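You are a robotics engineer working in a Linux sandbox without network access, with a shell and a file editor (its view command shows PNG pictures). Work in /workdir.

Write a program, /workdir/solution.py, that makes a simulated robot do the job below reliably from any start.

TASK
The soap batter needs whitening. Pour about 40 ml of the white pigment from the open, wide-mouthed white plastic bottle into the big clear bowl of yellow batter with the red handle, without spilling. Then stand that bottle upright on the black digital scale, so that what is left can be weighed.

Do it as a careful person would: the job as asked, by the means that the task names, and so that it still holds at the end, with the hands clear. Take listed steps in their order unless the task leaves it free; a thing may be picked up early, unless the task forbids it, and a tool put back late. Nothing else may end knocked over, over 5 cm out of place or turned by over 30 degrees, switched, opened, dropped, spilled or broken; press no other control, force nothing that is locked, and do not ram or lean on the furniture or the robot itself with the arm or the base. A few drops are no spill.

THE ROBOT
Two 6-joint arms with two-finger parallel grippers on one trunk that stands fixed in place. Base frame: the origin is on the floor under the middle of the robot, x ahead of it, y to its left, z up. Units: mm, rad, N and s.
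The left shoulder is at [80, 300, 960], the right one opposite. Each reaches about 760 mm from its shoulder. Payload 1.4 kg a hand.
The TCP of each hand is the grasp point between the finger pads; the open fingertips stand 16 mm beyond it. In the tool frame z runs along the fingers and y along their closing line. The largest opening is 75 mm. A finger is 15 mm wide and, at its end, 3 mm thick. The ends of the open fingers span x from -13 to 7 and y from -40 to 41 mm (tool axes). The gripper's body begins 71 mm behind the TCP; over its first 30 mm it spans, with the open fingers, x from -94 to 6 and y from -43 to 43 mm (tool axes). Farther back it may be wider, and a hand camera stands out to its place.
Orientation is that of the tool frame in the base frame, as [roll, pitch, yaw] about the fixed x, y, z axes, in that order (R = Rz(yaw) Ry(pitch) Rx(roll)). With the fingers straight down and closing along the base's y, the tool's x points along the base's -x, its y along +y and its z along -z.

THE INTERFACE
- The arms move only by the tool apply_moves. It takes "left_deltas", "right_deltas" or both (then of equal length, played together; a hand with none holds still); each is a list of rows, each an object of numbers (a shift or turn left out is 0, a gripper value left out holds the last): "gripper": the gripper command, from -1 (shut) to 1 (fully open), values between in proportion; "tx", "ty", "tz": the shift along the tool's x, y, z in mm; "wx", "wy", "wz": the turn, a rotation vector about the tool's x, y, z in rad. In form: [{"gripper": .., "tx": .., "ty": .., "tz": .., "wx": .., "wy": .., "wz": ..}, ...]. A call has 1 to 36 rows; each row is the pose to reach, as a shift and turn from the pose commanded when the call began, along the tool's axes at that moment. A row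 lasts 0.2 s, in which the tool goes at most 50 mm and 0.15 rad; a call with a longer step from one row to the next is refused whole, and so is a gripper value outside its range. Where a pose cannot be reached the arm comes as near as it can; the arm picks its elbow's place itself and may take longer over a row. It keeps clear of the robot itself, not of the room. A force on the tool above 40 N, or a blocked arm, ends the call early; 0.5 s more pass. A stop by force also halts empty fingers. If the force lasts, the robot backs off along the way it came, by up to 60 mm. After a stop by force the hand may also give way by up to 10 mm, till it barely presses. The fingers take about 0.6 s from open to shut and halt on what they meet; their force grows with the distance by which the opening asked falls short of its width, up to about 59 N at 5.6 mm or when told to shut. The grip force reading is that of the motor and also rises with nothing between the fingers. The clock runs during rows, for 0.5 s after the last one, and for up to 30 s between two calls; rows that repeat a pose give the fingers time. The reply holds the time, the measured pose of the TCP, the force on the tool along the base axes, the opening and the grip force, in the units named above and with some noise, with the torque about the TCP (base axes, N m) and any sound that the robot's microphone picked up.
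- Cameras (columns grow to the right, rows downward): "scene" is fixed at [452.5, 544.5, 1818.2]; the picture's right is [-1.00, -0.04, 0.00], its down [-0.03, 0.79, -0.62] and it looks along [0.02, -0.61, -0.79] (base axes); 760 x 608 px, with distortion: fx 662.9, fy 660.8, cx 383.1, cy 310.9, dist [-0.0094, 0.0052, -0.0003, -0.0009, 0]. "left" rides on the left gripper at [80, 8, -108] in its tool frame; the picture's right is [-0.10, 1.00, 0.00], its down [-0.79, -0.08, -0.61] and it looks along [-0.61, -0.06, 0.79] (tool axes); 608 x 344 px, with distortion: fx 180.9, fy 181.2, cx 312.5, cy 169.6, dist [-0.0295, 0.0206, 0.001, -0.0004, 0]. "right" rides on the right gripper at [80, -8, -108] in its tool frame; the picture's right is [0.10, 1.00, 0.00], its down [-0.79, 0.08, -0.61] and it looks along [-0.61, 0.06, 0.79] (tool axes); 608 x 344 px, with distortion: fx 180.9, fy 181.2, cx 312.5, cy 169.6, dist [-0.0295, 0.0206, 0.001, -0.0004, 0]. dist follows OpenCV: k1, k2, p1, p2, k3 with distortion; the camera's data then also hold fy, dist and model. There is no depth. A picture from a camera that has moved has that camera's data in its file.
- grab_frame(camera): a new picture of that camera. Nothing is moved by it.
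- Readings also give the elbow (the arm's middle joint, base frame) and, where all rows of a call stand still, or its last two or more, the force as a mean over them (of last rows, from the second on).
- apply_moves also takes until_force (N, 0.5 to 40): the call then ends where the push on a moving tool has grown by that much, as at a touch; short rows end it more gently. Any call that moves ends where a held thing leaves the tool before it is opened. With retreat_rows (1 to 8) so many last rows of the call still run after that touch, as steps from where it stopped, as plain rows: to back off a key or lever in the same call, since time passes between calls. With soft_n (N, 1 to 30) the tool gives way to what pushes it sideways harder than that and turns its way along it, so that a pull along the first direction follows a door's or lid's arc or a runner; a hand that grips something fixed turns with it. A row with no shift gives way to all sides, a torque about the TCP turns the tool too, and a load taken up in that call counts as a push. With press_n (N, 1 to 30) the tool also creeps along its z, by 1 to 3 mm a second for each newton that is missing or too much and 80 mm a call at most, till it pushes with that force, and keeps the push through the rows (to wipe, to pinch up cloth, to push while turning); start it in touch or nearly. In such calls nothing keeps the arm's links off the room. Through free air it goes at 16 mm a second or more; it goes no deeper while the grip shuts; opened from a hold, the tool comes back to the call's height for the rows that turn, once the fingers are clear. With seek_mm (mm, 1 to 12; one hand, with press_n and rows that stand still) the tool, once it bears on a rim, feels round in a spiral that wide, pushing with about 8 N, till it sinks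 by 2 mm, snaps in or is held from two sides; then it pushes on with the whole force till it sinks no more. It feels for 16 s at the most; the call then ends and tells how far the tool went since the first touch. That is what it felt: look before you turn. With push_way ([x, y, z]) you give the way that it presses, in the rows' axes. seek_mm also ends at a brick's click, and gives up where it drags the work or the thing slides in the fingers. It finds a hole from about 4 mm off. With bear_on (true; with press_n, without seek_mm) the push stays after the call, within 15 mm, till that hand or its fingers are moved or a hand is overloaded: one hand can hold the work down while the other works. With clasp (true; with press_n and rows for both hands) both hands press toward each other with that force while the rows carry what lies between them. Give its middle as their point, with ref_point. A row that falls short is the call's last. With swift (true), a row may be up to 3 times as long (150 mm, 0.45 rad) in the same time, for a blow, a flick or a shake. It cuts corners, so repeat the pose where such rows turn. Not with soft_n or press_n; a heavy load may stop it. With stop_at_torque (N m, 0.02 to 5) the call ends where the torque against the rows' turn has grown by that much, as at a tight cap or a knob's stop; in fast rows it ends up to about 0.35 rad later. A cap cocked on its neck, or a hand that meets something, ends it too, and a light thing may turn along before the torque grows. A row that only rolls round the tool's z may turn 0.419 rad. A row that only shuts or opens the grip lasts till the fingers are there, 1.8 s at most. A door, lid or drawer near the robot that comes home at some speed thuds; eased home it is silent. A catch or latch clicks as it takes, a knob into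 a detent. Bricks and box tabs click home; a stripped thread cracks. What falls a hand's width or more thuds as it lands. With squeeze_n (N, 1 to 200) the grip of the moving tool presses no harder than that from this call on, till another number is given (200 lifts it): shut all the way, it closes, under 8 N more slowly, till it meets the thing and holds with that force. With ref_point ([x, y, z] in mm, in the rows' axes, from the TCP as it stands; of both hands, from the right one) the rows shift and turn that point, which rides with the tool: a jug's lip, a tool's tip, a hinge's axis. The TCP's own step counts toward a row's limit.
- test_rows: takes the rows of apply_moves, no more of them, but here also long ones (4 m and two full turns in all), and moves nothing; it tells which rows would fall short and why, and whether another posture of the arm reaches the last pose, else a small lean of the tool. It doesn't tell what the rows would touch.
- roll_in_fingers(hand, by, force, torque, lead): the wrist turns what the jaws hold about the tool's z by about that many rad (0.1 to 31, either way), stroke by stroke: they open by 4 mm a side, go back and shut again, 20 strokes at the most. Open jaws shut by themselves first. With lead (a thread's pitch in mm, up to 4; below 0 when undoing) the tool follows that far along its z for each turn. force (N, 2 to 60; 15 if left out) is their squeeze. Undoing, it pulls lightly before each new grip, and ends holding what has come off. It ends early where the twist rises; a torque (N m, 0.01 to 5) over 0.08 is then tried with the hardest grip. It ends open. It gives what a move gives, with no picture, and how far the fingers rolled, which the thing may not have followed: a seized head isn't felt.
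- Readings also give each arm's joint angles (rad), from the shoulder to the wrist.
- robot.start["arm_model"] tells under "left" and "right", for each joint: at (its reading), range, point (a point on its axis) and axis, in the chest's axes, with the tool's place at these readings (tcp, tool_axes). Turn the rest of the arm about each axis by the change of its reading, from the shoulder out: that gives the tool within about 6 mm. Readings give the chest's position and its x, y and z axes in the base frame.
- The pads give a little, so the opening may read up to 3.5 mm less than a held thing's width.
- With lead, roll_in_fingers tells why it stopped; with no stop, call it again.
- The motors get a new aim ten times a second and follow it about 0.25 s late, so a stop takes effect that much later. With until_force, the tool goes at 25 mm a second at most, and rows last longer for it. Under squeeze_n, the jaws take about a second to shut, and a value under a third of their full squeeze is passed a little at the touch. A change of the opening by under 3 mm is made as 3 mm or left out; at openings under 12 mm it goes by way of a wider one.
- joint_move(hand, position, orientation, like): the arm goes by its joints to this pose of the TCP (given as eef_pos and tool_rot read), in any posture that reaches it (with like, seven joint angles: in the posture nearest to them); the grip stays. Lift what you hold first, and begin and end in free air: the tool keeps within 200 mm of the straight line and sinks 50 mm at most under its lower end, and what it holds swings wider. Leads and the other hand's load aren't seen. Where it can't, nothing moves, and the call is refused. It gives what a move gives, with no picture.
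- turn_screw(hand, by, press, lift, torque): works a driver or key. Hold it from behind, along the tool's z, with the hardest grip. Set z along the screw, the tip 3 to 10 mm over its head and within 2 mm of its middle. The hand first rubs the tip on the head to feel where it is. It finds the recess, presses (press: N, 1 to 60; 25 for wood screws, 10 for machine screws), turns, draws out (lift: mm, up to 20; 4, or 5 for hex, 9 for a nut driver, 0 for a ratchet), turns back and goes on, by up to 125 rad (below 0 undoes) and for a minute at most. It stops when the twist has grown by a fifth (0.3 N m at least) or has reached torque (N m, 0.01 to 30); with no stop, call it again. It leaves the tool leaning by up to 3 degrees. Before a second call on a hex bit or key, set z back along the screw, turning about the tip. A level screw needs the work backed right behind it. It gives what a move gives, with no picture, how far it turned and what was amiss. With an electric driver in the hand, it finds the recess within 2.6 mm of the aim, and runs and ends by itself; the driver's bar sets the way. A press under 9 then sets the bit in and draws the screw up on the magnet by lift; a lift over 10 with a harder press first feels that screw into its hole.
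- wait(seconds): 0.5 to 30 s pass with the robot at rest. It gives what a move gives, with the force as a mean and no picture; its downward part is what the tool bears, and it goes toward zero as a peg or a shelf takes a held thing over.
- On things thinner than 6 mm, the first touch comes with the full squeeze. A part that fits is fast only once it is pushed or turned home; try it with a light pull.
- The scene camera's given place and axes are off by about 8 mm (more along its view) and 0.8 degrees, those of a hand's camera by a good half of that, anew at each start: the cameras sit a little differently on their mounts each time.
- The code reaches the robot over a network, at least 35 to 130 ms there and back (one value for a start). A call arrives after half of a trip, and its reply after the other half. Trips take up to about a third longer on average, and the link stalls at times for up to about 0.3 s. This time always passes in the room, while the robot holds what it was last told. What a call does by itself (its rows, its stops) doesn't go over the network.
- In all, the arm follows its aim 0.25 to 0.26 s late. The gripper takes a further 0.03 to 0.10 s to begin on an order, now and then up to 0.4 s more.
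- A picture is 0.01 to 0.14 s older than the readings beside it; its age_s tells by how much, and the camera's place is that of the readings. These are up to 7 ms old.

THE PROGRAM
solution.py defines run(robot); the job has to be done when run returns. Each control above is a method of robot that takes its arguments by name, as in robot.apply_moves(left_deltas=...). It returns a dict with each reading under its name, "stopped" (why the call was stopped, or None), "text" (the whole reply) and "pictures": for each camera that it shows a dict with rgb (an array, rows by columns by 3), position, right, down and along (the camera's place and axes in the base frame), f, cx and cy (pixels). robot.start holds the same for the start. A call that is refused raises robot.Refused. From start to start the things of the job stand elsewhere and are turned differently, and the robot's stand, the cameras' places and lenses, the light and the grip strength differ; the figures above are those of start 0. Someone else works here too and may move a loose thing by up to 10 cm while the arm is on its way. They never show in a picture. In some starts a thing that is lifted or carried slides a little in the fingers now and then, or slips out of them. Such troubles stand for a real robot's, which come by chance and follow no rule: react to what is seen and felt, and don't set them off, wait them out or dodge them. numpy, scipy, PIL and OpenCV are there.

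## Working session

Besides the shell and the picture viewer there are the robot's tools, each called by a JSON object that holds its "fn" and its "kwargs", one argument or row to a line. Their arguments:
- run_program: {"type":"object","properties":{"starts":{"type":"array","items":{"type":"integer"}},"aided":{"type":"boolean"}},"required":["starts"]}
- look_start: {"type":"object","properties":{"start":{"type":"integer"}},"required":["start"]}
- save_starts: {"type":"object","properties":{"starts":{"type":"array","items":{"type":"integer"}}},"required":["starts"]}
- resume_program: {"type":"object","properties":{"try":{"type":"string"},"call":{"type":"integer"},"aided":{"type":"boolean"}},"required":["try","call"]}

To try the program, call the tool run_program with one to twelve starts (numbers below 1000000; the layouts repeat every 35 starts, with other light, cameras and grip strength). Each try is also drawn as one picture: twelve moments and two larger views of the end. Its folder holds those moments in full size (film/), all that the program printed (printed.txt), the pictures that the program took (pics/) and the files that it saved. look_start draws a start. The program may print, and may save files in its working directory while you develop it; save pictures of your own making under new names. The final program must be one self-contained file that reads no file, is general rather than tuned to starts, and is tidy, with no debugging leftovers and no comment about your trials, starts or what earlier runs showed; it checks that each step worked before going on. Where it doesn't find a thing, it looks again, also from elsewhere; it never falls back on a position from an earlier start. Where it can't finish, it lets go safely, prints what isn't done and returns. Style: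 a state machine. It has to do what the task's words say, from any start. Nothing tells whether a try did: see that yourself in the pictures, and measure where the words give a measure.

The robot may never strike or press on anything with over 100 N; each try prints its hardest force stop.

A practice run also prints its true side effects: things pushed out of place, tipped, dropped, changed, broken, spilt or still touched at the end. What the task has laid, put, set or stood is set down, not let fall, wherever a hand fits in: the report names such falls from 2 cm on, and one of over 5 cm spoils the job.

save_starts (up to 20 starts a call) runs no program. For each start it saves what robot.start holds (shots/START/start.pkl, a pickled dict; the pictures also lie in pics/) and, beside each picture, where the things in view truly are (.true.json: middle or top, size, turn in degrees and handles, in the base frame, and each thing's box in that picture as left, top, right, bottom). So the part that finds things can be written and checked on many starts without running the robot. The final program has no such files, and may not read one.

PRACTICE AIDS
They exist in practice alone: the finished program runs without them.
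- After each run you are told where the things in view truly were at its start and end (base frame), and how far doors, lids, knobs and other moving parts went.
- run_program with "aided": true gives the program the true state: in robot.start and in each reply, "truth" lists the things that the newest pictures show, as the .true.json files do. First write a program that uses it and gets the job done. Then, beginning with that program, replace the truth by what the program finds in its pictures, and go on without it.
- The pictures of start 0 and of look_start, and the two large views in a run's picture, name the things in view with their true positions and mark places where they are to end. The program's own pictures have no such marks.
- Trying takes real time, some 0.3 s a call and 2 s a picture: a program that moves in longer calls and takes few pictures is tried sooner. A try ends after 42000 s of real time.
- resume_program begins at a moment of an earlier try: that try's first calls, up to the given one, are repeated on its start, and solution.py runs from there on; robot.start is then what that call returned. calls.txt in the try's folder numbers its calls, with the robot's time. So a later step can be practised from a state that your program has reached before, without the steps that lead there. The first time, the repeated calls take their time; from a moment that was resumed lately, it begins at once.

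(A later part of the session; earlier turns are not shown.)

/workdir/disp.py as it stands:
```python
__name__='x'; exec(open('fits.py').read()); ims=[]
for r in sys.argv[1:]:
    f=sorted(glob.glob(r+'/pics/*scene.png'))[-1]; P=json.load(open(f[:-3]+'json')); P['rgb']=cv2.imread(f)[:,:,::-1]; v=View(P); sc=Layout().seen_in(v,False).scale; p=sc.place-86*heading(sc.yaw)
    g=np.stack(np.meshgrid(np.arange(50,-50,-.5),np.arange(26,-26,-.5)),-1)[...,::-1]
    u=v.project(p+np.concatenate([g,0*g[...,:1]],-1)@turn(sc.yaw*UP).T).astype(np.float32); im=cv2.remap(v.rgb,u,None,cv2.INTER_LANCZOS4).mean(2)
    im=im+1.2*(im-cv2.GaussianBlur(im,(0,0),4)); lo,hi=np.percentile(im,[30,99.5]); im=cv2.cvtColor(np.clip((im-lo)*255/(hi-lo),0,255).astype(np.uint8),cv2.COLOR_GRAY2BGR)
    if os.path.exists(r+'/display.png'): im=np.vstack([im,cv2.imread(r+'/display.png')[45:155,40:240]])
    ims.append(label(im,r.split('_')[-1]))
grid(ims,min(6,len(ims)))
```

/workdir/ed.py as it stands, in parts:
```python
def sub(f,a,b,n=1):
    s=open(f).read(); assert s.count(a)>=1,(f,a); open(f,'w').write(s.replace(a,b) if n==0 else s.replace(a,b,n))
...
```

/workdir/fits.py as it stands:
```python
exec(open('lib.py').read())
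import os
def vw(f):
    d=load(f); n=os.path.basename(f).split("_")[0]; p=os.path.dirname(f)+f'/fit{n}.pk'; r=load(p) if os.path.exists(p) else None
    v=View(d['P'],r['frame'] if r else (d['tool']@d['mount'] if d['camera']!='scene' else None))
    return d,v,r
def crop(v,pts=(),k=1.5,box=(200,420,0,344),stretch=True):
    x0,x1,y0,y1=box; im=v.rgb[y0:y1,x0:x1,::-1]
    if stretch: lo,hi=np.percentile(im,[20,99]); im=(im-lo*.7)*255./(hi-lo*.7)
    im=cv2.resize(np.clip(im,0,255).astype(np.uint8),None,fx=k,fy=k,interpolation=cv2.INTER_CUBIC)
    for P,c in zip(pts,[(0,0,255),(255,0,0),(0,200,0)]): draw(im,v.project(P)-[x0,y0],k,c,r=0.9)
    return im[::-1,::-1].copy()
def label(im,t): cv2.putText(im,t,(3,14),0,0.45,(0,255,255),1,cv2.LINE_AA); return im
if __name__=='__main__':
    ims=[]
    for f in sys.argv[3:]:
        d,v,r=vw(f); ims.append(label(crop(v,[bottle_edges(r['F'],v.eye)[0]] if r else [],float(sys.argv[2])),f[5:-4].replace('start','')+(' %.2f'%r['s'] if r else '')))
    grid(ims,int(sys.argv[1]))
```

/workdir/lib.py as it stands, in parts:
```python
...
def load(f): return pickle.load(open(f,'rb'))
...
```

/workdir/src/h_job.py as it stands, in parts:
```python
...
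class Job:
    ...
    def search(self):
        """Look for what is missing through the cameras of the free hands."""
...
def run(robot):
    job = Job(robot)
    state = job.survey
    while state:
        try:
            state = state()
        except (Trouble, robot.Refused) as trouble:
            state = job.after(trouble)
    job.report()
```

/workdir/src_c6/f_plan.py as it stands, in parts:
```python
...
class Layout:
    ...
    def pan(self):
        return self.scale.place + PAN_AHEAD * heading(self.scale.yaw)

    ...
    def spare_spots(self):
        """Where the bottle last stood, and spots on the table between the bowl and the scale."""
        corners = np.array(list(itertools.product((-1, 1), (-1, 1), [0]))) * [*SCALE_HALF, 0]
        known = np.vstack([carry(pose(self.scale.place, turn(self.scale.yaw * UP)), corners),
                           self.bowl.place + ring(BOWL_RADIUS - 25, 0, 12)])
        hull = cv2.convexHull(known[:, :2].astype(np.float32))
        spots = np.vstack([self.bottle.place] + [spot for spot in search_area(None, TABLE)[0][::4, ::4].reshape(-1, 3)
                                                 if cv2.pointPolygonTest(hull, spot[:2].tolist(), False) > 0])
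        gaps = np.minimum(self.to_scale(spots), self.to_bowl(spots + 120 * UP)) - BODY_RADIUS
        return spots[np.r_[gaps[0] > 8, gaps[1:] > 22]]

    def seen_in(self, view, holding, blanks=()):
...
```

{"fn": "run_program", "kwargs": {
  "starts": [71,72,73,74,75,76,77,78,79,80,81,82],
  "aided": false
}}

```text
start 71: the program ran to its end; ended at 162 s after 97 calls; force stops 0; side effects: none; picture: runs/027_start71/film.png
truly, at the start (base frame, mm): titanium dioxide bottle middle [550.0, -10.0, 975.0], turned -90.0 degrees; batter bowl middle [535.0, -229.0, 965.0], turned 158.0 degrees; digital scale pan top [568.0, 130.0, 918.0], turned -90.0 degrees; digital scale tare button middle [464.0, 75.0, 919.0], slid to -0.0 (shut 0.0, open 2.0); digital scale middle [550.0, 130.0, 909.0], turned -90.0 degrees; nozzle cap middle [550.0, -500.0, 926.0], turned -90.0 degrees
truly, at the end (base frame, mm): titanium dioxide bottle middle [571.0, 134.0, 993.0], turned -62.0 degrees; batter bowl middle [535.0, -229.0, 965.0], turned 158.0 degrees; digital scale pan top [568.0, 130.0, 918.0], turned -90.0 degrees; digital scale tare button middle [464.0, 75.0, 919.0], slid to -0.0 (shut 0.0, open 2.0); digital scale middle [550.0, 130.0, 909.0], turned -90.0 degrees
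truly, parts that move: digital scale tare button slides from 0 (shut) to 2 (open) mm: -0 at the start, -0 to -0 on the way, -0 at the end
About 38 ml of pigment have been poured.
The bottle stands on the scale.

start 72: the program ran to its end; ended at 201 s after 116 calls; force stops 0; side effects: none; picture: runs/027_start72/film.png
truly, at the start (base frame, mm): titanium dioxide bottle middle [470.0, 35.0, 975.0], turned 59.0 degrees; batter bowl middle [581.0, -203.0, 965.0], turned -70.0 degrees; digital scale pan top [568.0, 180.0, 918.0], turned -90.0 degrees; digital scale tare button middle [464.0, 125.0, 919.0], slid to -0.0 (shut 0.0, open 2.0); digital scale middle [550.0, 180.0, 909.0], turned -90.0 degrees; nozzle cap middle [550.0, -450.0, 926.0], turned -90.0 degrees
truly, at the end (base frame, mm): titanium dioxide bottle middle [548.0, 167.0, 993.0], turned 62.0 degrees; batter bowl middle [581.0, -203.0, 965.0], turned -71.0 degrees; digital scale pan top [568.0, 180.0, 918.0], turned -90.0 degrees; digital scale tare button middle [464.0, 125.0, 919.0], slid to -0.0 (shut 0.0, open 2.0); digital scale middle [550.0, 180.0, 909.0], turned -90.0 degrees
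truly, parts that move: digital scale tare button slides from 0 (shut) to 2 (open) mm: -0 at the start, -0 to -0 on the way, -0 at the end
Trouble: the right hand was stopped: stopped in row 12 (right hand): the held thing left the tool; the commanded pose is now the measured one.
About 38 ml of pigment have been poured.
The bottle stands on the scale.

start 73: the program ran to its end; ended at 172 s after 104 calls; force stops 0; side effects: none; picture: runs/027_start73/film.png
truly, at the start (base frame, mm): titanium dioxide bottle middle [689.0, -103.0, 975.0], turned 86.0 degrees; batter bowl middle [715.0, -299.0, 965.0], turned 92.0 degrees; digital scale pan top [618.0, 80.0, 918.0], turned -90.0 degrees; digital scale tare button middle [514.0, 25.0, 919.0], slid to -0.0 (shut 0.0, open 2.0); digital scale middle [600.0, 80.0, 909.0], turned -90.0 degrees; nozzle cap middle [600.0, -550.0, 926.0], turned -90.0 degrees
truly, at the end (base frame, mm): titanium dioxide bottle middle [610.0, 72.0, 993.0], turned 112.0 degrees; batter bowl middle [715.0, -299.0, 965.0], turned 91.0 degrees; digital scale pan top [618.0, 80.0, 918.0], turned -90.0 degrees; digital scale tare button middle [514.0, 25.0, 919.0], slid to -0.0 (shut 0.0, open 2.0); digital scale middle [600.0, 80.0, 909.0], turned -90.0 degrees
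truly, parts that move: digital scale tare button slides from 0 (shut) to 2 (open) mm: -0 at the start, -0 to -0 on the way, -0 at the end
About 40 ml of pigment have been poured.
The bottle stands on the scale.

start 74: the program ran to its end; ended at 139 s after 80 calls; force stops 0; side effects: none; picture: runs/027_start74/film.png
truly, at the start (base frame, mm): titanium dioxide bottle middle [550.0, -60.0, 975.0], turned -90.0 degrees; batter bowl middle [602.0, -313.0, 965.0], turned 108.0 degrees; digital scale pan top [568.0, 80.0, 918.0], turned -90.0 degrees; digital scale tare button middle [464.0, 25.0, 919.0], slid to -0.0 (shut 0.0, open 2.0); nozzle cap middle [550.0, -550.0, 926.0], turned -90.0 degrees; digital scale middle [550.0, 80.0, 909.0], turned -90.0 degrees
truly, at the end (base frame, mm): titanium dioxide bottle middle [571.0, 76.0, 993.0], turned -74.0 degrees; batter bowl middle [602.0, -313.0, 965.0], turned 108.0 degrees; digital scale pan top [568.0, 80.0, 918.0], turned -90.0 degrees; digital scale tare button middle [464.0, 25.0, 919.0], slid to -0.0 (shut 0.0, open 2.0); digital scale middle [550.0, 80.0, 909.0], turned -90.0 degrees
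truly, parts that move: digital scale tare button slides from 0 (shut) to 2 (open) mm: -0 at the start, -0 to -0 on the way, -0 at the end
About 38 ml of pigment have been poured.
The bottle stands on the scale.

start 75: the program ran to its end; ended at 153 s after 89 calls; force stops 0; side effects: none; picture: runs/027_start75/film.png
truly, at the start (base frame, mm): titanium dioxide bottle middle [600.0, -10.0, 975.0], turned -90.0 degrees; batter bowl middle [637.0, -221.0, 965.0], turned 0.0 degrees; digital scale pan top [618.0, 130.0, 918.0], turned -90.0 degrees; digital scale tare button middle [514.0, 75.0, 919.0], slid to -0.0 (shut 0.0, open 2.0); digital scale middle [600.0, 130.0, 909.0], turned -90.0 degrees; nozzle cap middle [600.0, -500.0, 926.0], turned -90.0 degrees
truly, at the end (base frame, mm): titanium dioxide bottle middle [616.0, 134.0, 993.0], turned -60.0 degrees; batter bowl middle [637.0, -221.0, 965.0], turned 0.0 degrees; digital scale pan top [618.0, 130.0, 918.0], turned -90.0 degrees; digital scale tare button middle [514.0, 75.0, 919.0], slid to -0.0 (shut 0.0, open 2.0); digital scale middle [600.0, 130.0, 909.0], turned -90.0 degrees
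truly, parts that move: digital scale tare button slides from 0 (shut) to 2 (open) mm: -0 at the start, -0 to -0 on the way, -0 at the end
About 44 ml of pigment have been poured.
The bottle stands on the scale.

start 76: the program ran to its end; ended at 337 s after 197 calls; force stops 0; side effects: none; picture: runs/027_start76/film.png
truly, at the start (base frame, mm): titanium dioxide bottle middle [600.0, 140.0, 975.0], turned -90.0 degrees; batter bowl middle [627.0, -112.0, 965.0], turned 166.0 degrees; digital scale pan top [618.0, 280.0, 918.0], turned -90.0 degrees; digital scale tare button middle [514.0, 225.0, 919.0], slid to -0.0 (shut 0.0, open 2.0); digital scale middle [600.0, 280.0, 909.0], turned -90.0 degrees; nozzle cap middle [600.0, -350.0, 926.0], turned -90.0 degrees
truly, at the end (base frame, mm): titanium dioxide bottle middle [625.0, 269.0, 993.0], turned -72.0 degrees; batter bowl middle [627.0, -112.0, 965.0], turned 166.0 degrees; digital scale pan top [618.0, 280.0, 918.0], turned -90.0 degrees; digital scale tare button middle [514.0, 225.0, 919.0], slid to -0.0 (shut 0.0, open 2.0); digital scale middle [600.0, 280.0, 909.0], turned -90.0 degrees
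truly, parts that move: digital scale tare button slides from 0 (shut) to 2 (open) mm: -0 at the start, -0 to -0 on the way, -0 at the end
Trouble: the right hand was stopped: stopped in row 8 (right hand): the held thing left the tool; the commanded pose is now the measured one.
About 40 ml of pigment have been poured.
The bottle stands on the scale.
the left hand was stopped: something held it back

start 77: the program ran to its end; ended at 207 s after 120 calls; force stops 0; side effects: none; picture: runs/027_start77/film.png
truly, at the start (base frame, mm): titanium dioxide bottle middle [707.0, 19.0, 975.0], turned -129.0 degrees; batter bowl middle [616.0, -209.0, 965.0], turned -162.0 degrees; digital scale pan top [618.0, 180.0, 918.0], turned -90.0 degrees; digital scale tare button middle [514.0, 125.0, 919.0], slid to -0.0 (shut 0.0, open 2.0); digital scale middle [600.0, 180.0, 909.0], turned -90.0 degrees; nozzle cap middle [600.0, -450.0, 926.0], turned -90.0 degrees
truly, at the end (base frame, mm): titanium dioxide bottle middle [627.0, 182.0, 993.0], turned -81.0 degrees; batter bowl middle [616.0, -209.0, 965.0], turned -163.0 degrees; digital scale pan top [618.0, 180.0, 918.0], turned -90.0 degrees; digital scale tare button middle [514.0, 125.0, 919.0], slid to -0.0 (shut 0.0, open 2.0); digital scale middle [600.0, 180.0, 909.0], turned -90.0 degrees
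truly, parts that move: digital scale tare button slides from 0 (shut) to 2 (open) mm: -0 at the start, -0 to -0 on the way, -0 at the end
About 41 ml of pigment have been poured.
The bottle stands on the scale.

start 78: the program ran to its end; ended at 135 s after 76 calls; force stops 0; side effects: none; picture: runs/027_start78/film.png
truly, at the start (base frame, mm): titanium dioxide bottle middle [550.0, -60.0, 975.0], turned -90.0 degrees; batter bowl middle [616.0, -313.0, 965.0], turned -179.0 degrees; digital scale pan top [568.0, 80.0, 918.0], turned -90.0 degrees; digital scale tare button middle [464.0, 25.0, 919.0], slid to -0.0 (shut 0.0, open 2.0); nozzle cap middle [550.0, -550.0, 926.0], turned -90.0 degrees; digital scale middle [550.0, 80.0, 909.0], turned -90.0 degrees
truly, at the end (base frame, mm): titanium dioxide bottle middle [574.0, 79.0, 993.0], turned -67.0 degrees; batter bowl middle [616.0, -313.0, 965.0], turned -179.0 degrees; digital scale pan top [568.0, 80.0, 918.0], turned -90.0 degrees; digital scale tare button middle [464.0, 25.0, 919.0], slid to -0.0 (shut 0.0, open 2.0); digital scale middle [550.0, 80.0, 909.0], turned -90.0 degrees
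truly, parts that move: digital scale tare button slides from 0 (shut) to 2 (open) mm: -0 at the start, -0 to -0 on the way, -0 at the end
About 38 ml of pigment have been poured.
The bottle stands on the scale.

start 79: the program ran to its end; ended at 260 s after 149 calls; force stops 0; side effects: none; picture: runs/027_start79/film.png
truly, at the start (base frame, mm): titanium dioxide bottle middle [600.0, 40.0, 975.0], turned -90.0 degrees; batter bowl middle [710.0, -183.0, 965.0], turned 95.0 degrees; digital scale pan top [618.0, 180.0, 918.0], turned -90.0 degrees; digital scale tare button middle [514.0, 125.0, 919.0], slid to -0.0 (shut 0.0, open 2.0); digital scale middle [600.0, 180.0, 909.0], turned -90.0 degrees; nozzle cap middle [600.0, -450.0, 926.0], turned -90.0 degrees
truly, at the end (base frame, mm): titanium dioxide bottle middle [622.0, 176.0, 993.0], turned -90.0 degrees; batter bowl middle [710.0, -183.0, 965.0], turned 95.0 degrees; digital scale pan top [618.0, 180.0, 918.0], turned -90.0 degrees; digital scale tare button middle [514.0, 125.0, 919.0], slid to -0.0 (shut 0.0, open 2.0); digital scale middle [600.0, 180.0, 909.0], turned -90.0 degrees
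truly, parts that move: digital scale tare button slides from 0 (shut) to 2 (open) mm: -0 at the start, -0 to -0 on the way, -0 at the end
Trouble: the right hand was stopped: stopped in row 10 (right hand): the held thing left the tool; the commanded pose is now the measured one.
About 40 ml of pigment have been poured.
The bottle stands on the scale.

start 80: the program ran to its end; ended at 158 s after 97 calls; force stops 0; side effects: none; picture: runs/027_start80/film.png
truly, at the start (base frame, mm): titanium dioxide bottle middle [550.0, -10.0, 975.0], turned -90.0 degrees; batter bowl middle [529.0, -200.0, 965.0], turned -176.0 degrees; digital scale pan top [568.0, 130.0, 918.0], turned -90.0 degrees; digital scale tare button middle [464.0, 75.0, 919.0], slid to -0.0 (shut 0.0, open 2.0); digital scale middle [550.0, 130.0, 909.0], turned -90.0 degrees; nozzle cap middle [550.0, -500.0, 926.0], turned -90.0 degrees
truly, at the end (base frame, mm): titanium dioxide bottle middle [567.0, 128.0, 993.0], turned -27.0 degrees; batter bowl middle [529.0, -200.0, 965.0], turned -176.0 degrees; digital scale pan top [568.0, 130.0, 918.0], turned -90.0 degrees; digital scale tare button middle [464.0, 75.0, 919.0], slid to -0.0 (shut 0.0, open 2.0); digital scale middle [550.0, 130.0, 909.0], turned -90.0 degrees
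truly, parts that move: digital scale tare button slides from 0 (shut) to 2 (open) mm: -0 at the start, -0 to -0 on the way, -0 at the end
About 44 ml of pigment have been poured.
The bottle stands on the scale.

start 81: the program ran to its end; ended at 151 s after 87 calls; force stops 0; side effects: none; picture: runs/027_start81/film.png
truly, at the start (base frame, mm): titanium dioxide bottle middle [550.0, -60.0, 975.0], turned -90.0 degrees; batter bowl middle [552.0, -313.0, 965.0], turned -173.0 degrees; digital scale pan top [568.0, 80.0, 918.0], turned -90.0 degrees; digital scale tare button middle [464.0, 25.0, 919.0], slid to -0.0 (shut 0.0, open 2.0); nozzle cap middle [550.0, -550.0, 926.0], turned -90.0 degrees; digital scale middle [550.0, 80.0, 909.0], turned -90.0 degrees
truly, at the end (base frame, mm): titanium dioxide bottle middle [565.0, 84.0, 993.0], turned -68.0 degrees; batter bowl middle [552.0, -313.0, 965.0], turned -173.0 degrees; digital scale pan top [568.0, 80.0, 918.0], turned -90.0 degrees; digital scale tare button middle [464.0, 25.0, 919.0], slid to -0.0 (shut 0.0, open 2.0); digital scale middle [550.0, 80.0, 909.0], turned -90.0 degrees
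truly, parts that move: digital scale tare button slides from 0 (shut) to 2 (open) mm: -0 at the start, -0 to -0 on the way, -0 at the end
About 37 ml of pigment have been poured.
The bottle stands on the scale.

start 82: the program ran to its end; ended at 158 s after 91 calls; force stops 0; side effects: none; picture: runs/027_start82/film.png
truly, at the start (base frame, mm): titanium dioxide bottle middle [600.0, -10.0, 975.0], turned -90.0 degrees; batter bowl middle [630.0, -225.0, 965.0], turned 0.0 degrees; digital scale pan top [618.0, 130.0, 918.0], turned -90.0 degrees; digital scale tare button middle [514.0, 75.0, 919.0], slid to -0.0 (shut 0.0, open 2.0); digital scale middle [600.0, 130.0, 909.0], turned -90.0 degrees; nozzle cap middle [600.0, -500.0, 926.0], turned -90.0 degrees
truly, at the end (base frame, mm): titanium dioxide bottle middle [606.0, 121.0, 993.0], turned -70.0 degrees; batter bowl middle [630.0, -225.0, 965.0], turned 0.0 degrees; digital scale pan top [618.0, 130.0, 918.0], turned -90.0 degrees; digital scale tare button middle [514.0, 75.0, 919.0], slid to -0.0 (shut 0.0, open 2.0); digital scale middle [600.0, 130.0, 909.0], turned -90.0 degrees
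truly, parts that move: digital scale tare button slides from 0 (shut) to 2 (open) mm: -0 at the start, -0 to -0 on the way, -0 at the end
About 39 ml of pigment have been poured.
The bottle stands on the scale.
```

```bash
cd /workdir && for r in runs/027_*; do echo "== $r"; grep -E '^(LEVEL|STATE (after|give_up))|OUT_OF' $r/log.txt | cut -c1-100; done; tail -8 runs/027_start76/log.txt | cut -c1-220; python3 disp.py runs/027_* && echo ok
```

```text
== runs/027_start71
LEVEL 256.6 poured 0.0 (portion 0.0, predicted 0.0) extra 9.0 gaugebias 0.8 pitch 24
LEVEL 224.2 poured 32.5 (portion 32.5, predicted 25.1) extra 16.4 gaugebias 1.3 pitch 24
LEVEL 222.3 poured 34.4 (portion 1.9, predicted 7.1) extra 11.2 gaugebias 1.4 pitch 24
LEVEL 218.5 poured 38.2 (portion 3.8, predicted 5.6) extra 9.4 gaugebias 0.5 pitch 24
== runs/027_start72
STATE after t=40 the right hand was stopped: stopped in row 12 (right hand): the held thing left the
LEVEL 254.7 poured 0.0 (portion 0.0, predicted 0.0) extra 9.0 gaugebias 2.1 pitch 25
LEVEL 228.2 poured 26.5 (portion 26.5, predicted 25.1) extra 10.3 gaugebias 2.2 pitch 25
LEVEL 219.6 poured 35.1 (portion 8.6, predicted 10.5) extra 8.5 gaugebias 1.9 pitch 25
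LEVEL 216.5 poured 38.2 (portion 3.1, predicted 4.9) extra 8.5 gaugebias 0.4 pitch 25
== runs/027_start73
LEVEL 258.0 poured 0.0 (portion 0.0, predicted 0.0) extra 9.0 gaugebias 2.4 pitch 20
LEVEL 240.0 poured 18.0 (portion 18.0, predicted 24.7) extra 9.0 gaugebias 2.2 pitch 25
LEVEL 238.9 poured 18.0 (portion 1.2, predicted 0.0) extra 9.0 gaugebias 0.8 pitch 23
LEVEL 226.5 poured 30.3 (portion 12.3, predicted 14.9) extra 6.4 gaugebias 0.0 pitch 23
LEVEL 217.2 poured 39.6 (portion 9.3, predicted 6.3) extra 6.4 gaugebias 1.3 pitch 28
== runs/027_start74
LEVEL 253.9 poured 0.0 (portion 0.0, predicted 0.0) extra 9.0 gaugebias 0.3 pitch 26
LEVEL 218.2 poured 35.7 (portion 35.7, predicted 25.0) extra 19.6 gaugebias 0.3 pitch 26
LEVEL 215.8 poured 38.0 (portion 2.3, predicted 3.6) extra 18.4 gaugebias -0.6 pitch 26
== runs/027_start75
LEVEL 255.6 poured 0.0 (portion 0.0, predicted 0.0) extra 9.0 gaugebias 0.4 pitch 19
LEVEL 230.2 poured 25.4 (portion 25.4, predicted 24.7) extra 9.8 gaugebias 0.4 pitch 19
LEVEL 222.3 poured 33.3 (portion 7.8, predicted 10.9) extra 6.7 gaugebias -0.2 pitch 19
LEVEL 212.0 poured 43.6 (portion 10.3, predicted 6.9) extra 10.1 gaugebias -0.0 pitch 19
== runs/027_start76
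STATE after t=40 the right hand was stopped: stopped in row 8 (right hand): the held thing left the 
LEVEL 256.8 poured 0.0 (portion 0.0, predicted 0.0) extra 9.0 gaugebias -0.3 pitch 25
LEVEL 226.3 poured 30.5 (portion 30.5, predicted 24.8) extra 14.7 gaugebias 0.1 pitch 25
LEVEL 221.9 poured 34.8 (portion 4.4, predicted 8.2) extra 10.8 gaugebias -0.2 pitch 25
LEVEL 216.8 poured 40.0 (portion 5.2, predicted 4.1) extra 11.9 gaugebias -0.4 pitch 25
== runs/027_start77
LEVEL 256.3 poured 0.0 (portion 0.0, predicted 0.0) extra 9.0 gaugebias 0.2 pitch 18
LEVEL 236.6 poured 19.7 (portion 19.7, predicted 24.5) extra 4.2 gaugebias -1.1 pitch 18
LEVEL 214.9 poured 41.5 (portion 21.7, predicted 13.9) extra 12.1 gaugebias -0.8 pitch 18
== runs/027_start78
LEVEL 255.1 poured 0.0 (portion 0.0, predicted 0.0) extra 9.0 gaugebias -0.3 pitch 24
LEVEL 222.9 poured 32.3 (portion 32.3, predicted 24.8) extra 16.4 gaugebias -0.9 pitch 24
LEVEL 217.5 poured 37.6 (portion 5.4, predicted 7.2) extra 14.6 gaugebias -0.8 pitch 24
== runs/027_start79
STATE after t=36 the right hand was stopped: stopped in row 10 (right hand): the held thing left the
LEVEL 251.6 poured 0.0 (portion 0.0, predicted 0.0) extra 9.0 gaugebias 1.8 pitch 22
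LEVEL 233.0 poured 18.7 (portion 18.7, predicted 25.1) extra 2.5 gaugebias 1.1 pitch 22
LEVEL 218.5 poured 33.2 (portion 14.5, predicted 14.7) extra 2.5 gaugebias -0.8 pitch 22
LEVEL 211.4 poured 40.2 (portion 7.1, predicted 5.0) extra 4.6 gaugebias -0.9 pitch 22
== runs/027_start80
LEVEL 256.4 poured 0.0 (portion 0.0, predicted 0.0) extra 9.0 gaugebias 2.1 pitch 19
LEVEL 228.2 poured 28.2 (portion 28.2, predicted 24.5) extra 12.7 gaugebias 2.1 pitch 19
LEVEL 221.1 poured 35.4 (portion 7.1, predicted 9.6) extra 10.3 gaugebias 1.1 pitch 19
LEVEL 212.6 poured 43.8 (portion 8.4, predicted 5.6) extra 13.1 gaugebias 1.9 pitch 19
== runs/027_start81
LEVEL 256.0 poured 0.0 (portion 0.0, predicted 0.0) extra 9.0 gaugebias 0.6 pitch 25
LEVEL 223.1 poured 32.9 (portion 32.9, predicted 25.1) extra 16.8 gaugebias 0.5 pitch 25
LEVEL 219.4 poured 36.6 (portion 3.7, predicted 7.0) extra 13.5 gaugebias -0.0 pitch 25
LEVEL 218.5 poured 37.5 (portion 0.9, predicted 3.6) extra 10.8 gaugebias -0.4 pitch 25
== runs/027_start82
LEVEL 256.3 poured 0.0 (portion 0.0, predicted 0.0) extra 9.0 gaugebias 1.4 pitch 20
LEVEL 243.6 poured 12.7 (portion 12.7, predicted 25.0) extra 9.0 gaugebias -0.5 pitch 20
LEVEL 228.6 poured 27.8 (portion 15.0, predicted 17.8) extra 6.3 gaugebias -0.9 pitch 20
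LEVEL 217.6 poured 38.7 (portion 11.0, predicted 9.5) extra 7.8 gaugebias -0.8 pitch 20
release 5 t=322.0 [648.4 264.5 997.7] dp [-0.2  0.1 -0.2] dR [-0.   0.   0.1] dq [ 0  0 -1  1  1  1] F [-1.9  0.3 -1.8] op 75.0  
release 14 t=325.4 [ 549.6  271.1 1037.7] dp [4.4 0.8 2.6] dR [-0.  -0.3  0.2] dq [ -2 -13  17   2   1   1] F [ 3.7 -2.2  0.5] op 75.0  
   fit 66 release 0.67 [ 6.8 -2.6 -0.3] [ 1.8  1.5 -0. ]
release 25 t=331.5 [ 204.7  621.3 1144.7] dp [ 1.8  1.4 -0. ] dR [ 0.1  0.1 -0.1] dq [ 5 -7  8  0  3  1] F [ 0.3 -3.2 -4.7] op 75.0  
STATE survey t=332
STATE decide t=332
LAYOUT bowl [ 644. -120. 1030.] 165 s1.99 scale [624. 264. 918.] 0 s2.51 bottle [645. 255. 918.] 0 s1.68
x_display 20 t=337.3 [ 548.   267.1 1171.8] dp [15.1  2.8 12.1] dR [-0.5 -4.   0.1] dq [0 0 0 0 0 0] F [-4.8  1.1 -7. ] op 75.0  
ok
```

```bash
cd /workdir && cat > t_lag.py <<'E'
import re,glob,sys,numpy as np,collections
S=collections.defaultdict(list)
for r in sys.argv[1:]:
    for l in open(r+'/log.txt'):
        m=re.match(r'(\S+) (\d+) t=(\S+) \[(.*?)\] dp \[(.*?)\] dR \[(.*?)\].* op (\S+)',l)
        if m and 'left the tool' not in l: S[(m[1],float(m[7])>72)].append((np.linalg.norm(np.array(m[5].split(),float)),r[5:],m[3]))
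for k,v in sorted(S.items()):
    a=np.array([x[0] for x in v]); print(k,len(a),np.percentile(a,[50,90]).round(1),[(round(x[0],1),x[1],x[2]) for x in sorted(v)[-3:]])
E
python3 t_lag.py runs/02[3567]_* | sed 's/np.float64//g'
```

```text
('aim', True) 98 [3.1 4.3] [((5.3), '023_start7', '72.2'), ((5.4), '025_start14', '151.0'), ((5.7), '027_start79', '197.9')]
('approach', True) 281 [3.6 6.5] [((8.8), '027_start76', '66.4'), ((8.9), '027_start77', '20.9'), ((9.1), '023_start35', '22.8')]
('carry', False) 46 [ 8.2 11.2] [((12.0), '023_start9', '45.8'), ((12.2), '027_start73', '40.8'), ((13.1), '023_start3', '45.2')]
('grasp', False) 61 [1.7 2.8] [((3.1), '027_start81', '31.3'), ((3.2), '027_start72', '34.7'), ((3.4), '026_start51', '170.5')]
('grasp', True) 87 [1.9 4.1] [((5.2), '025_start15', '91.8'), ((6.4), '023_start7', '96.6'), ((6.5), '027_start80', '30.4')]
('lift', False) 111 [3.1 5. ] [((13.1), '023_start7', '105.2'), ((13.6), '023_start3', '40.8'), ((15.8), '027_start73', '36.7')]
('lower', False) 503 [ 7.9 13.2] [((25.7), '027_start77', '186.7'), ((27.2), '026_start70', '193.8'), ((27.2), '026_start53', '122.6')]
('measure.tilt_to', False) 600 [4.2 8.2] [((10.8), '026_start53', '68.6'), ((10.9), '025_start18', '121.8'), ((11.5), '026_start40', '58.5')]
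('pour.tilt_to', False) 186 [3.8 6.6] [((9.5), '027_start73', '114.0'), ((9.8), '023_start5', '99.4'), ((9.8), '026_start48', '57.1')]
('recover', False) 4 [5.6 5.8] [((5.5), '025_start14', '89.1'), ((5.7), '025_start18', '73.1'), ((5.9), '025_start19', '127.1')]
('recover', True) 23 [2.9 6.9] [((7.1), '025_start16', '56.5'), ((7.9), '027_start79', '42.3'), ((9.3), '025_start15', '105.8')]
('recover.tilt_to', False) 3 [8.  9.9] [((5.9), '025_start11', '89.7'), ((8.0), '025_start19', '123.1'), ((10.4), '025_start14', '86.2')]
('release', False) 53 [1.5 2.7] [((2.8), '026_start49', '131.0'), ((3.0), '023_start3', '160.7'), ((3.4), '027_start81', '130.4')]
('release', True) 183 [3.6 7.3] [((9.2), '023_start5', '143.9'), ((9.5), '023_start2', '154.7'), ((9.9), '025_start18', '174.8')]
('search', True) 18 [2.2 3.2] [((3.2), '025_start0', '34.2'), ((3.3), '025_start14', '145.1'), ((4.3), '025_start0', '48.5')]
('set_down', False) 159 [ 7.8 13.3] [((22.1), '023_start9', '125.4'), ((24.1), '023_start7', '189.6'), ((26.4), '023_start35', '140.6')]
('straighten.tilt_to', False) 43 [5.4 7.3] [((8.8), '027_start73', '75.8'), ((8.9), '025_start0', '168.3'), ((10.0), '023_start3', '82.6')]
('survey', True) 12 [2.8 3.9] [((3.1), '025_start19', '9.6'), ((4.0), '025_start11', '9.8'), ((4.4), '025_start11', '15.0')]
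('x_display', True) 40 [3.5 6.1] [((6.3), '023_start10', '146.5'), ((6.6), '027_start75', '152.5'), ((19.6), '027_start76', '337.3')]
```

View /workdir/pics/m.png

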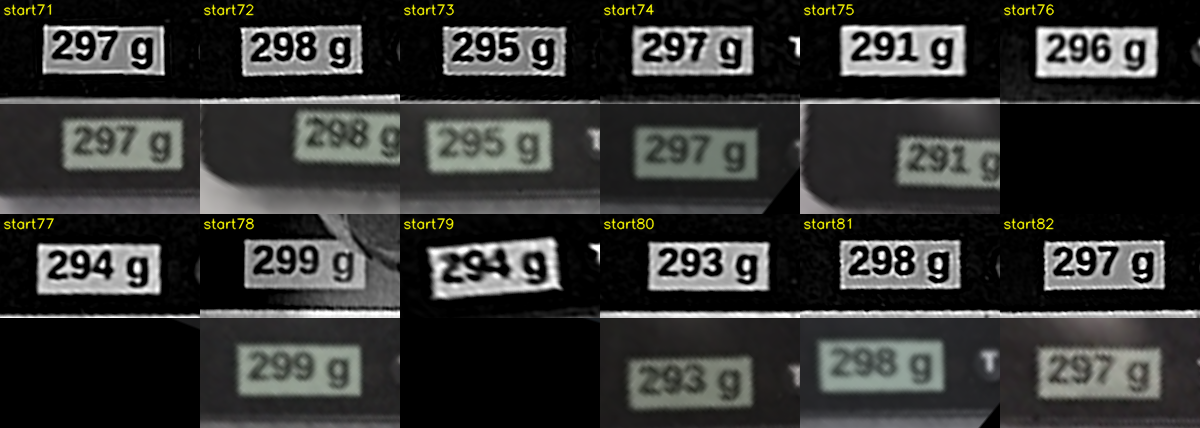

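```bash
cd /workdir && tail -3 runs/027_start76/calls.txt | cut -c1-400; python3 - <<'E'
import pickle,numpy as np
np.set_printoptions(precision=3,suppress=True)
L=pickle.load(open('runs/027_start76/moves.pk','rb'))[-1]
print(L['name'],L['goals'][-1],L['q']); print(L['goals'][::3])
S=pickle.load(open('shots/76/start.pkl','rb')); print(np.array(S['arm_model']['left']['range']))
E
```

```text
195 331.5 s apply_moves
196 331.6 s grab_frame
197 337.3 s apply_moves
left [-0.069  0.487  0.48   1.416 -0.015 -0.   ] [-0.057  0.539  0.372  1.402 -0.004  0.004]
[[ 1.258  0.121  0.992  1.416  0.071  0.038]
 [ 1.075  0.172  0.922  1.416  0.059  0.033]
 [ 0.8    0.248  0.815  1.416  0.041  0.025]
 [ 0.538  0.32   0.714  1.416  0.024  0.017]
 [ 0.288  0.389  0.618  1.416  0.008  0.01 ]
 [ 0.052  0.454  0.527  1.416 -0.008  0.003]
 [-0.065  0.486  0.481  1.416 -0.015 -0.   ]]
[[-2.583  3.019]
 [-1.536  2.059]
 [ 0.     0.   ]
 [ 0.035  3.054]
 [-1.536  1.536]
 [ 0.035  3.107]
 [-2.059  2.059]]
```

View /workdir/runs/027_start76/film.png

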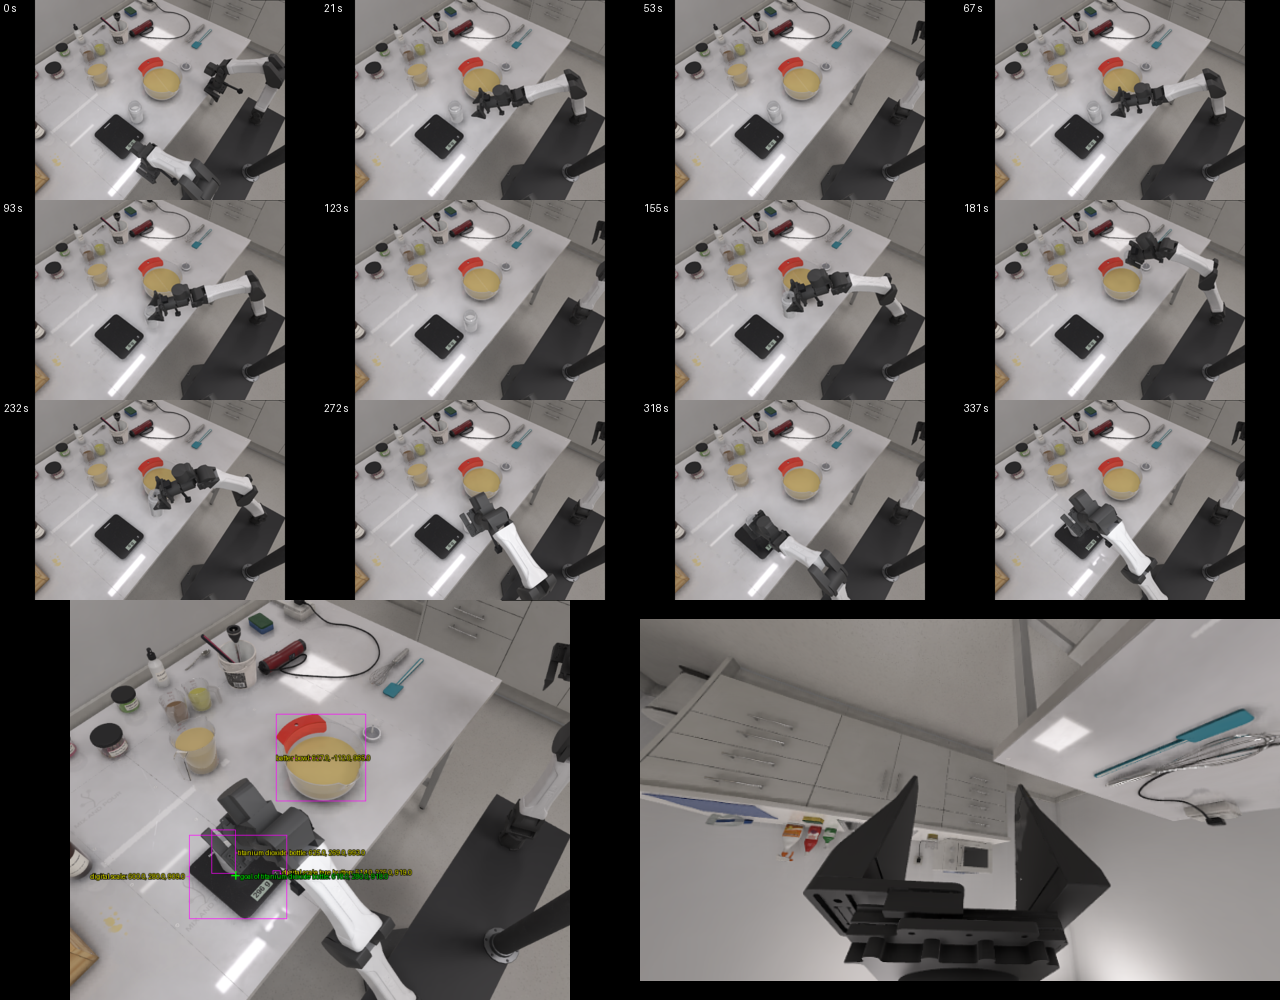

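```bash
cd /workdir && grep -E '^(LAYOUT|PICK|PLAN|STATE (after|give_up|lift|release))' runs/027_start76/log.txt | cut -c1-200; grep -B4 -A6 'STATE after' runs/027_start76/log.txt | cut -c1-200
```

```text
LAYOUT bowl [ 644. -120. 1030.] 165 s1.69 scale [624. 264. 918.] 0 s2.23 bottle [622. 127. 900.] 0 s1.29
PICK right pitch 22 h 75 offset [ 21.1 -10.1   6.9] skew [-3.4  0.   0. ]
STATE lift t=36
STATE after t=40 the right hand was stopped: stopped in row 8 (right hand): the held thing left the tool; the commanded pose is now the measured one
LAYOUT bowl [ 644. -120. 1030.] 165 s1.99 scale [624. 264. 918.] 0 s2.73 bottle [627. 132. 900.] 0 s1.42
PICK right pitch 18 h 78 offset [ 19.6 -10.1   5.5] skew [-3.4 -0.2 -0. ]
STATE lift t=78
PLAN pitch 16 tcp [  2.4   0.4 119.9] Stand(place=array([524., 112., 900.]), yaw=np.float64(0.7707134261125215), cost=np.float64(5.9846912855299905))
STATE release t=106
LAYOUT bowl [ 644. -120. 1030.] 165 s1.99 scale [624. 264. 918.] 0 s2.76 bottle [526. 120. 900.] 0 s1.43
PICK right pitch 22 h 75 offset [27.2 -4.9  0.4] skew [-3.2 -0.1 -0. ]
STATE lift t=149
PLAN pitch 25 tcp [ 0.4  0.  82.6] side 65 cost 0.9
PLAN pitch 28 tcp [-0.4  0.2 86. ] Stand(place=array([526., 120., 900.]), yaw=np.float64(0.7772417138292453), cost=np.float64(4.0))
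STATE release t=249
LAYOUT bowl [ 644. -120. 1030.] 165 s1.99 scale [624. 264. 918.] 0 s2.73 bottle [528. 125. 900.] 0 s1.36
PICK left pitch 22 h 75 offset [  5.4   5.2 -18.8] skew [-1.1 -1.9  0. ]
STATE lift t=291
PLAN pitch 21 tcp [ 1.3  0.6 75.4] Stand(place=array([642., 264., 918.]), yaw=np.float64(-0.05109343682553463), cost=np.float64(0.3515514223498013))
STATE release t=319
LAYOUT bowl [ 644. -120. 1030.] 165 s1.99 scale [624. 264. 918.] 0 s2.51 bottle [645. 255. 918.] 0 s1.68
grasp 5 t=36.5 [623.1 127.8 975.4] dp [0.2 0.3 0.4] dR [-0.1  0.2 -0. ] dq [-2 11 -1 -1 -5 -5] F [-6.4 -4.4  0.9] op 64.5  
STATE lift t=36
lift 5 t=38.0 [624.7 128.3 977.4] dp [1.8 0.8 2.4] dR [ 0.4 -0.5  0. ] dq [  1 -29 -13 -55   2   2] F [-7.5 -5.1 -4.1] op 64.2  
lift 18 t=40.2 [ 625.7  130.4 1067.6] dp [ 53.1  45.1 -73.6] dR [ 4.1 -4.7  0.1] dq [0 0 0 0 0 0] F [4.1 3.5 0.5] op 0.0 stopped in row 8 (right hand): the held thing left the tool; the commanded pose
STATE after t=40 the right hand was stopped: stopped in row 8 (right hand): the held thing left the tool; the commanded pose is now the measured one
STATE recover t=40
recover 5 t=42.8 [ 625.8  130.2 1067.3] dp [ 0.1 -0.2 -0.3] dR [ 0. -0. -0.] dq [ 0  2 -4  3  0  0] F [-0.5 -0.4 -0.1] op 75.0  
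recover 22 t=47.7 [ 626.3 -354.1 1154.2] dp [ 2.6  0.8 -3. ] dR [-0.2  0.3  0.1] dq [ -3 -16  17  -7  -4   2] F [-2.6  1.2 -2.8] op 75.0  
recover 22 t=52.7 [ 206.1 -649.3 1139.4] dp [ 4.3 -2.4  1.1] dR [-0.1  0.5  0.1] dq [-15 -22  33 -12 -15  -7] F [ 1.1 -2.3  2.1] op 75.0  
STATE survey t=53
STATE decide t=53
```

```bash
cd /workdir && python3 - <<'E'
from ed import *
sub('src/f_plan.py','''        """Where the bottle last stood, and spots on the table between the bowl and the scale."""''','''        """Where the bottle last stood, and spots on the table between the bowl and the scale; else the pan."""''')
sub('src/f_plan.py','''        return spots[np.r_[gaps[0] > 8, gaps[1:] > 22]]
''','''        free = np.r_[gaps[0] > 8, gaps[1:] > 22]
        return spots[free] if free.any() else self.pan()[None]
''')
sub('src/h_job.py','except (Trouble, robot.Refused) as trouble','except (Trouble, robot.Refused, ValueError) as trouble')
E
./mk.sh && python3 - <<'E'
import ast,re,collections
s=open('solution.py').read(); L=s.split('\n'); print(len(L),'lines; long:',[(i+1,len(l)) for i,l in enumerate(L) if len(l)>120]); print('trailing',[i+1 for i,l in enumerate(L) if l!=l.rstrip()])
t=ast.parse(s); c=collections.Counter(re.findall(r'[A-Za-z_]\w*',s)); names=set()
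for n in ast.walk(t):
    if isinstance(n,(ast.FunctionDef,ast.ClassDef)): names.add(n.name)
    if isinstance(n,ast.Name) and isinstance(n.ctx,ast.Store): names.add(n.id)
    if isinstance(n,ast.Attribute) and isinstance(n.ctx,ast.Store): names.add(n.attr)
    if isinstance(n,ast.alias): names.add(n.asname or n.name)
    if isinstance(n,ast.arg): names.add(n.arg)
print('used once:',[n for n in names if c[n]<2])
for f in ast.walk(t):
    if isinstance(f,ast.FunctionDef):
        st={n.id for n in ast.walk(f) if isinstance(n,ast.Name) and isinstance(n.ctx,ast.Store)}|{a.arg for a in f.args.args}; ld={n.id for n in ast.walk(f) if isinstance(n,ast.Name) and isinstance(n.ctx,ast.Load)}
        if st-ld-{'_','self'}: print(f.name,st-ld)
print([l for l in L if re.search(r'\b(open|pickle|truth|debug|trial|start \d)',l)])
E
./mk.sh dev/none.py
```

```text
1463 lines; long: []
trailing []
used once: []
['    """Points on the open fingers\' outline in the tool frame, their tangents and the way out."""', '    """The hand camera\'s true pose in the tool frame, from where its picture shows the open fingers."""', '    """Mask out a hand\'s body and its open fingers in its own camera\'s picture."""', '    def trial(self, arm, held):', '        _, miss, gap = self.trial(arm, held)', '    strain, miss, gap = Pour(lips[:, None], way[:, None], side[:, None]).trial(arm, held)', '    def opening(self):', '        While nothing is near the open fingers, they show how the camera sits on its mount.', '        opening = self.opening', '        if self.held is not None and self.opening < min(opening - 3, BODY_GRIP):', '        if not BODY_GRIP < hand.opening < 2 * BODY_RADIUS:', '        """Bring a held bottle upright, or draw the open hand clear; then stand back to look again."""', '        if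 not self.holding or hand.opening < NECK_GRIP:', '        if self.holding and (self.giving_up or hand.opening < BODY_GRIP):', '        if hand.opening < BODY_GRIP:']
```

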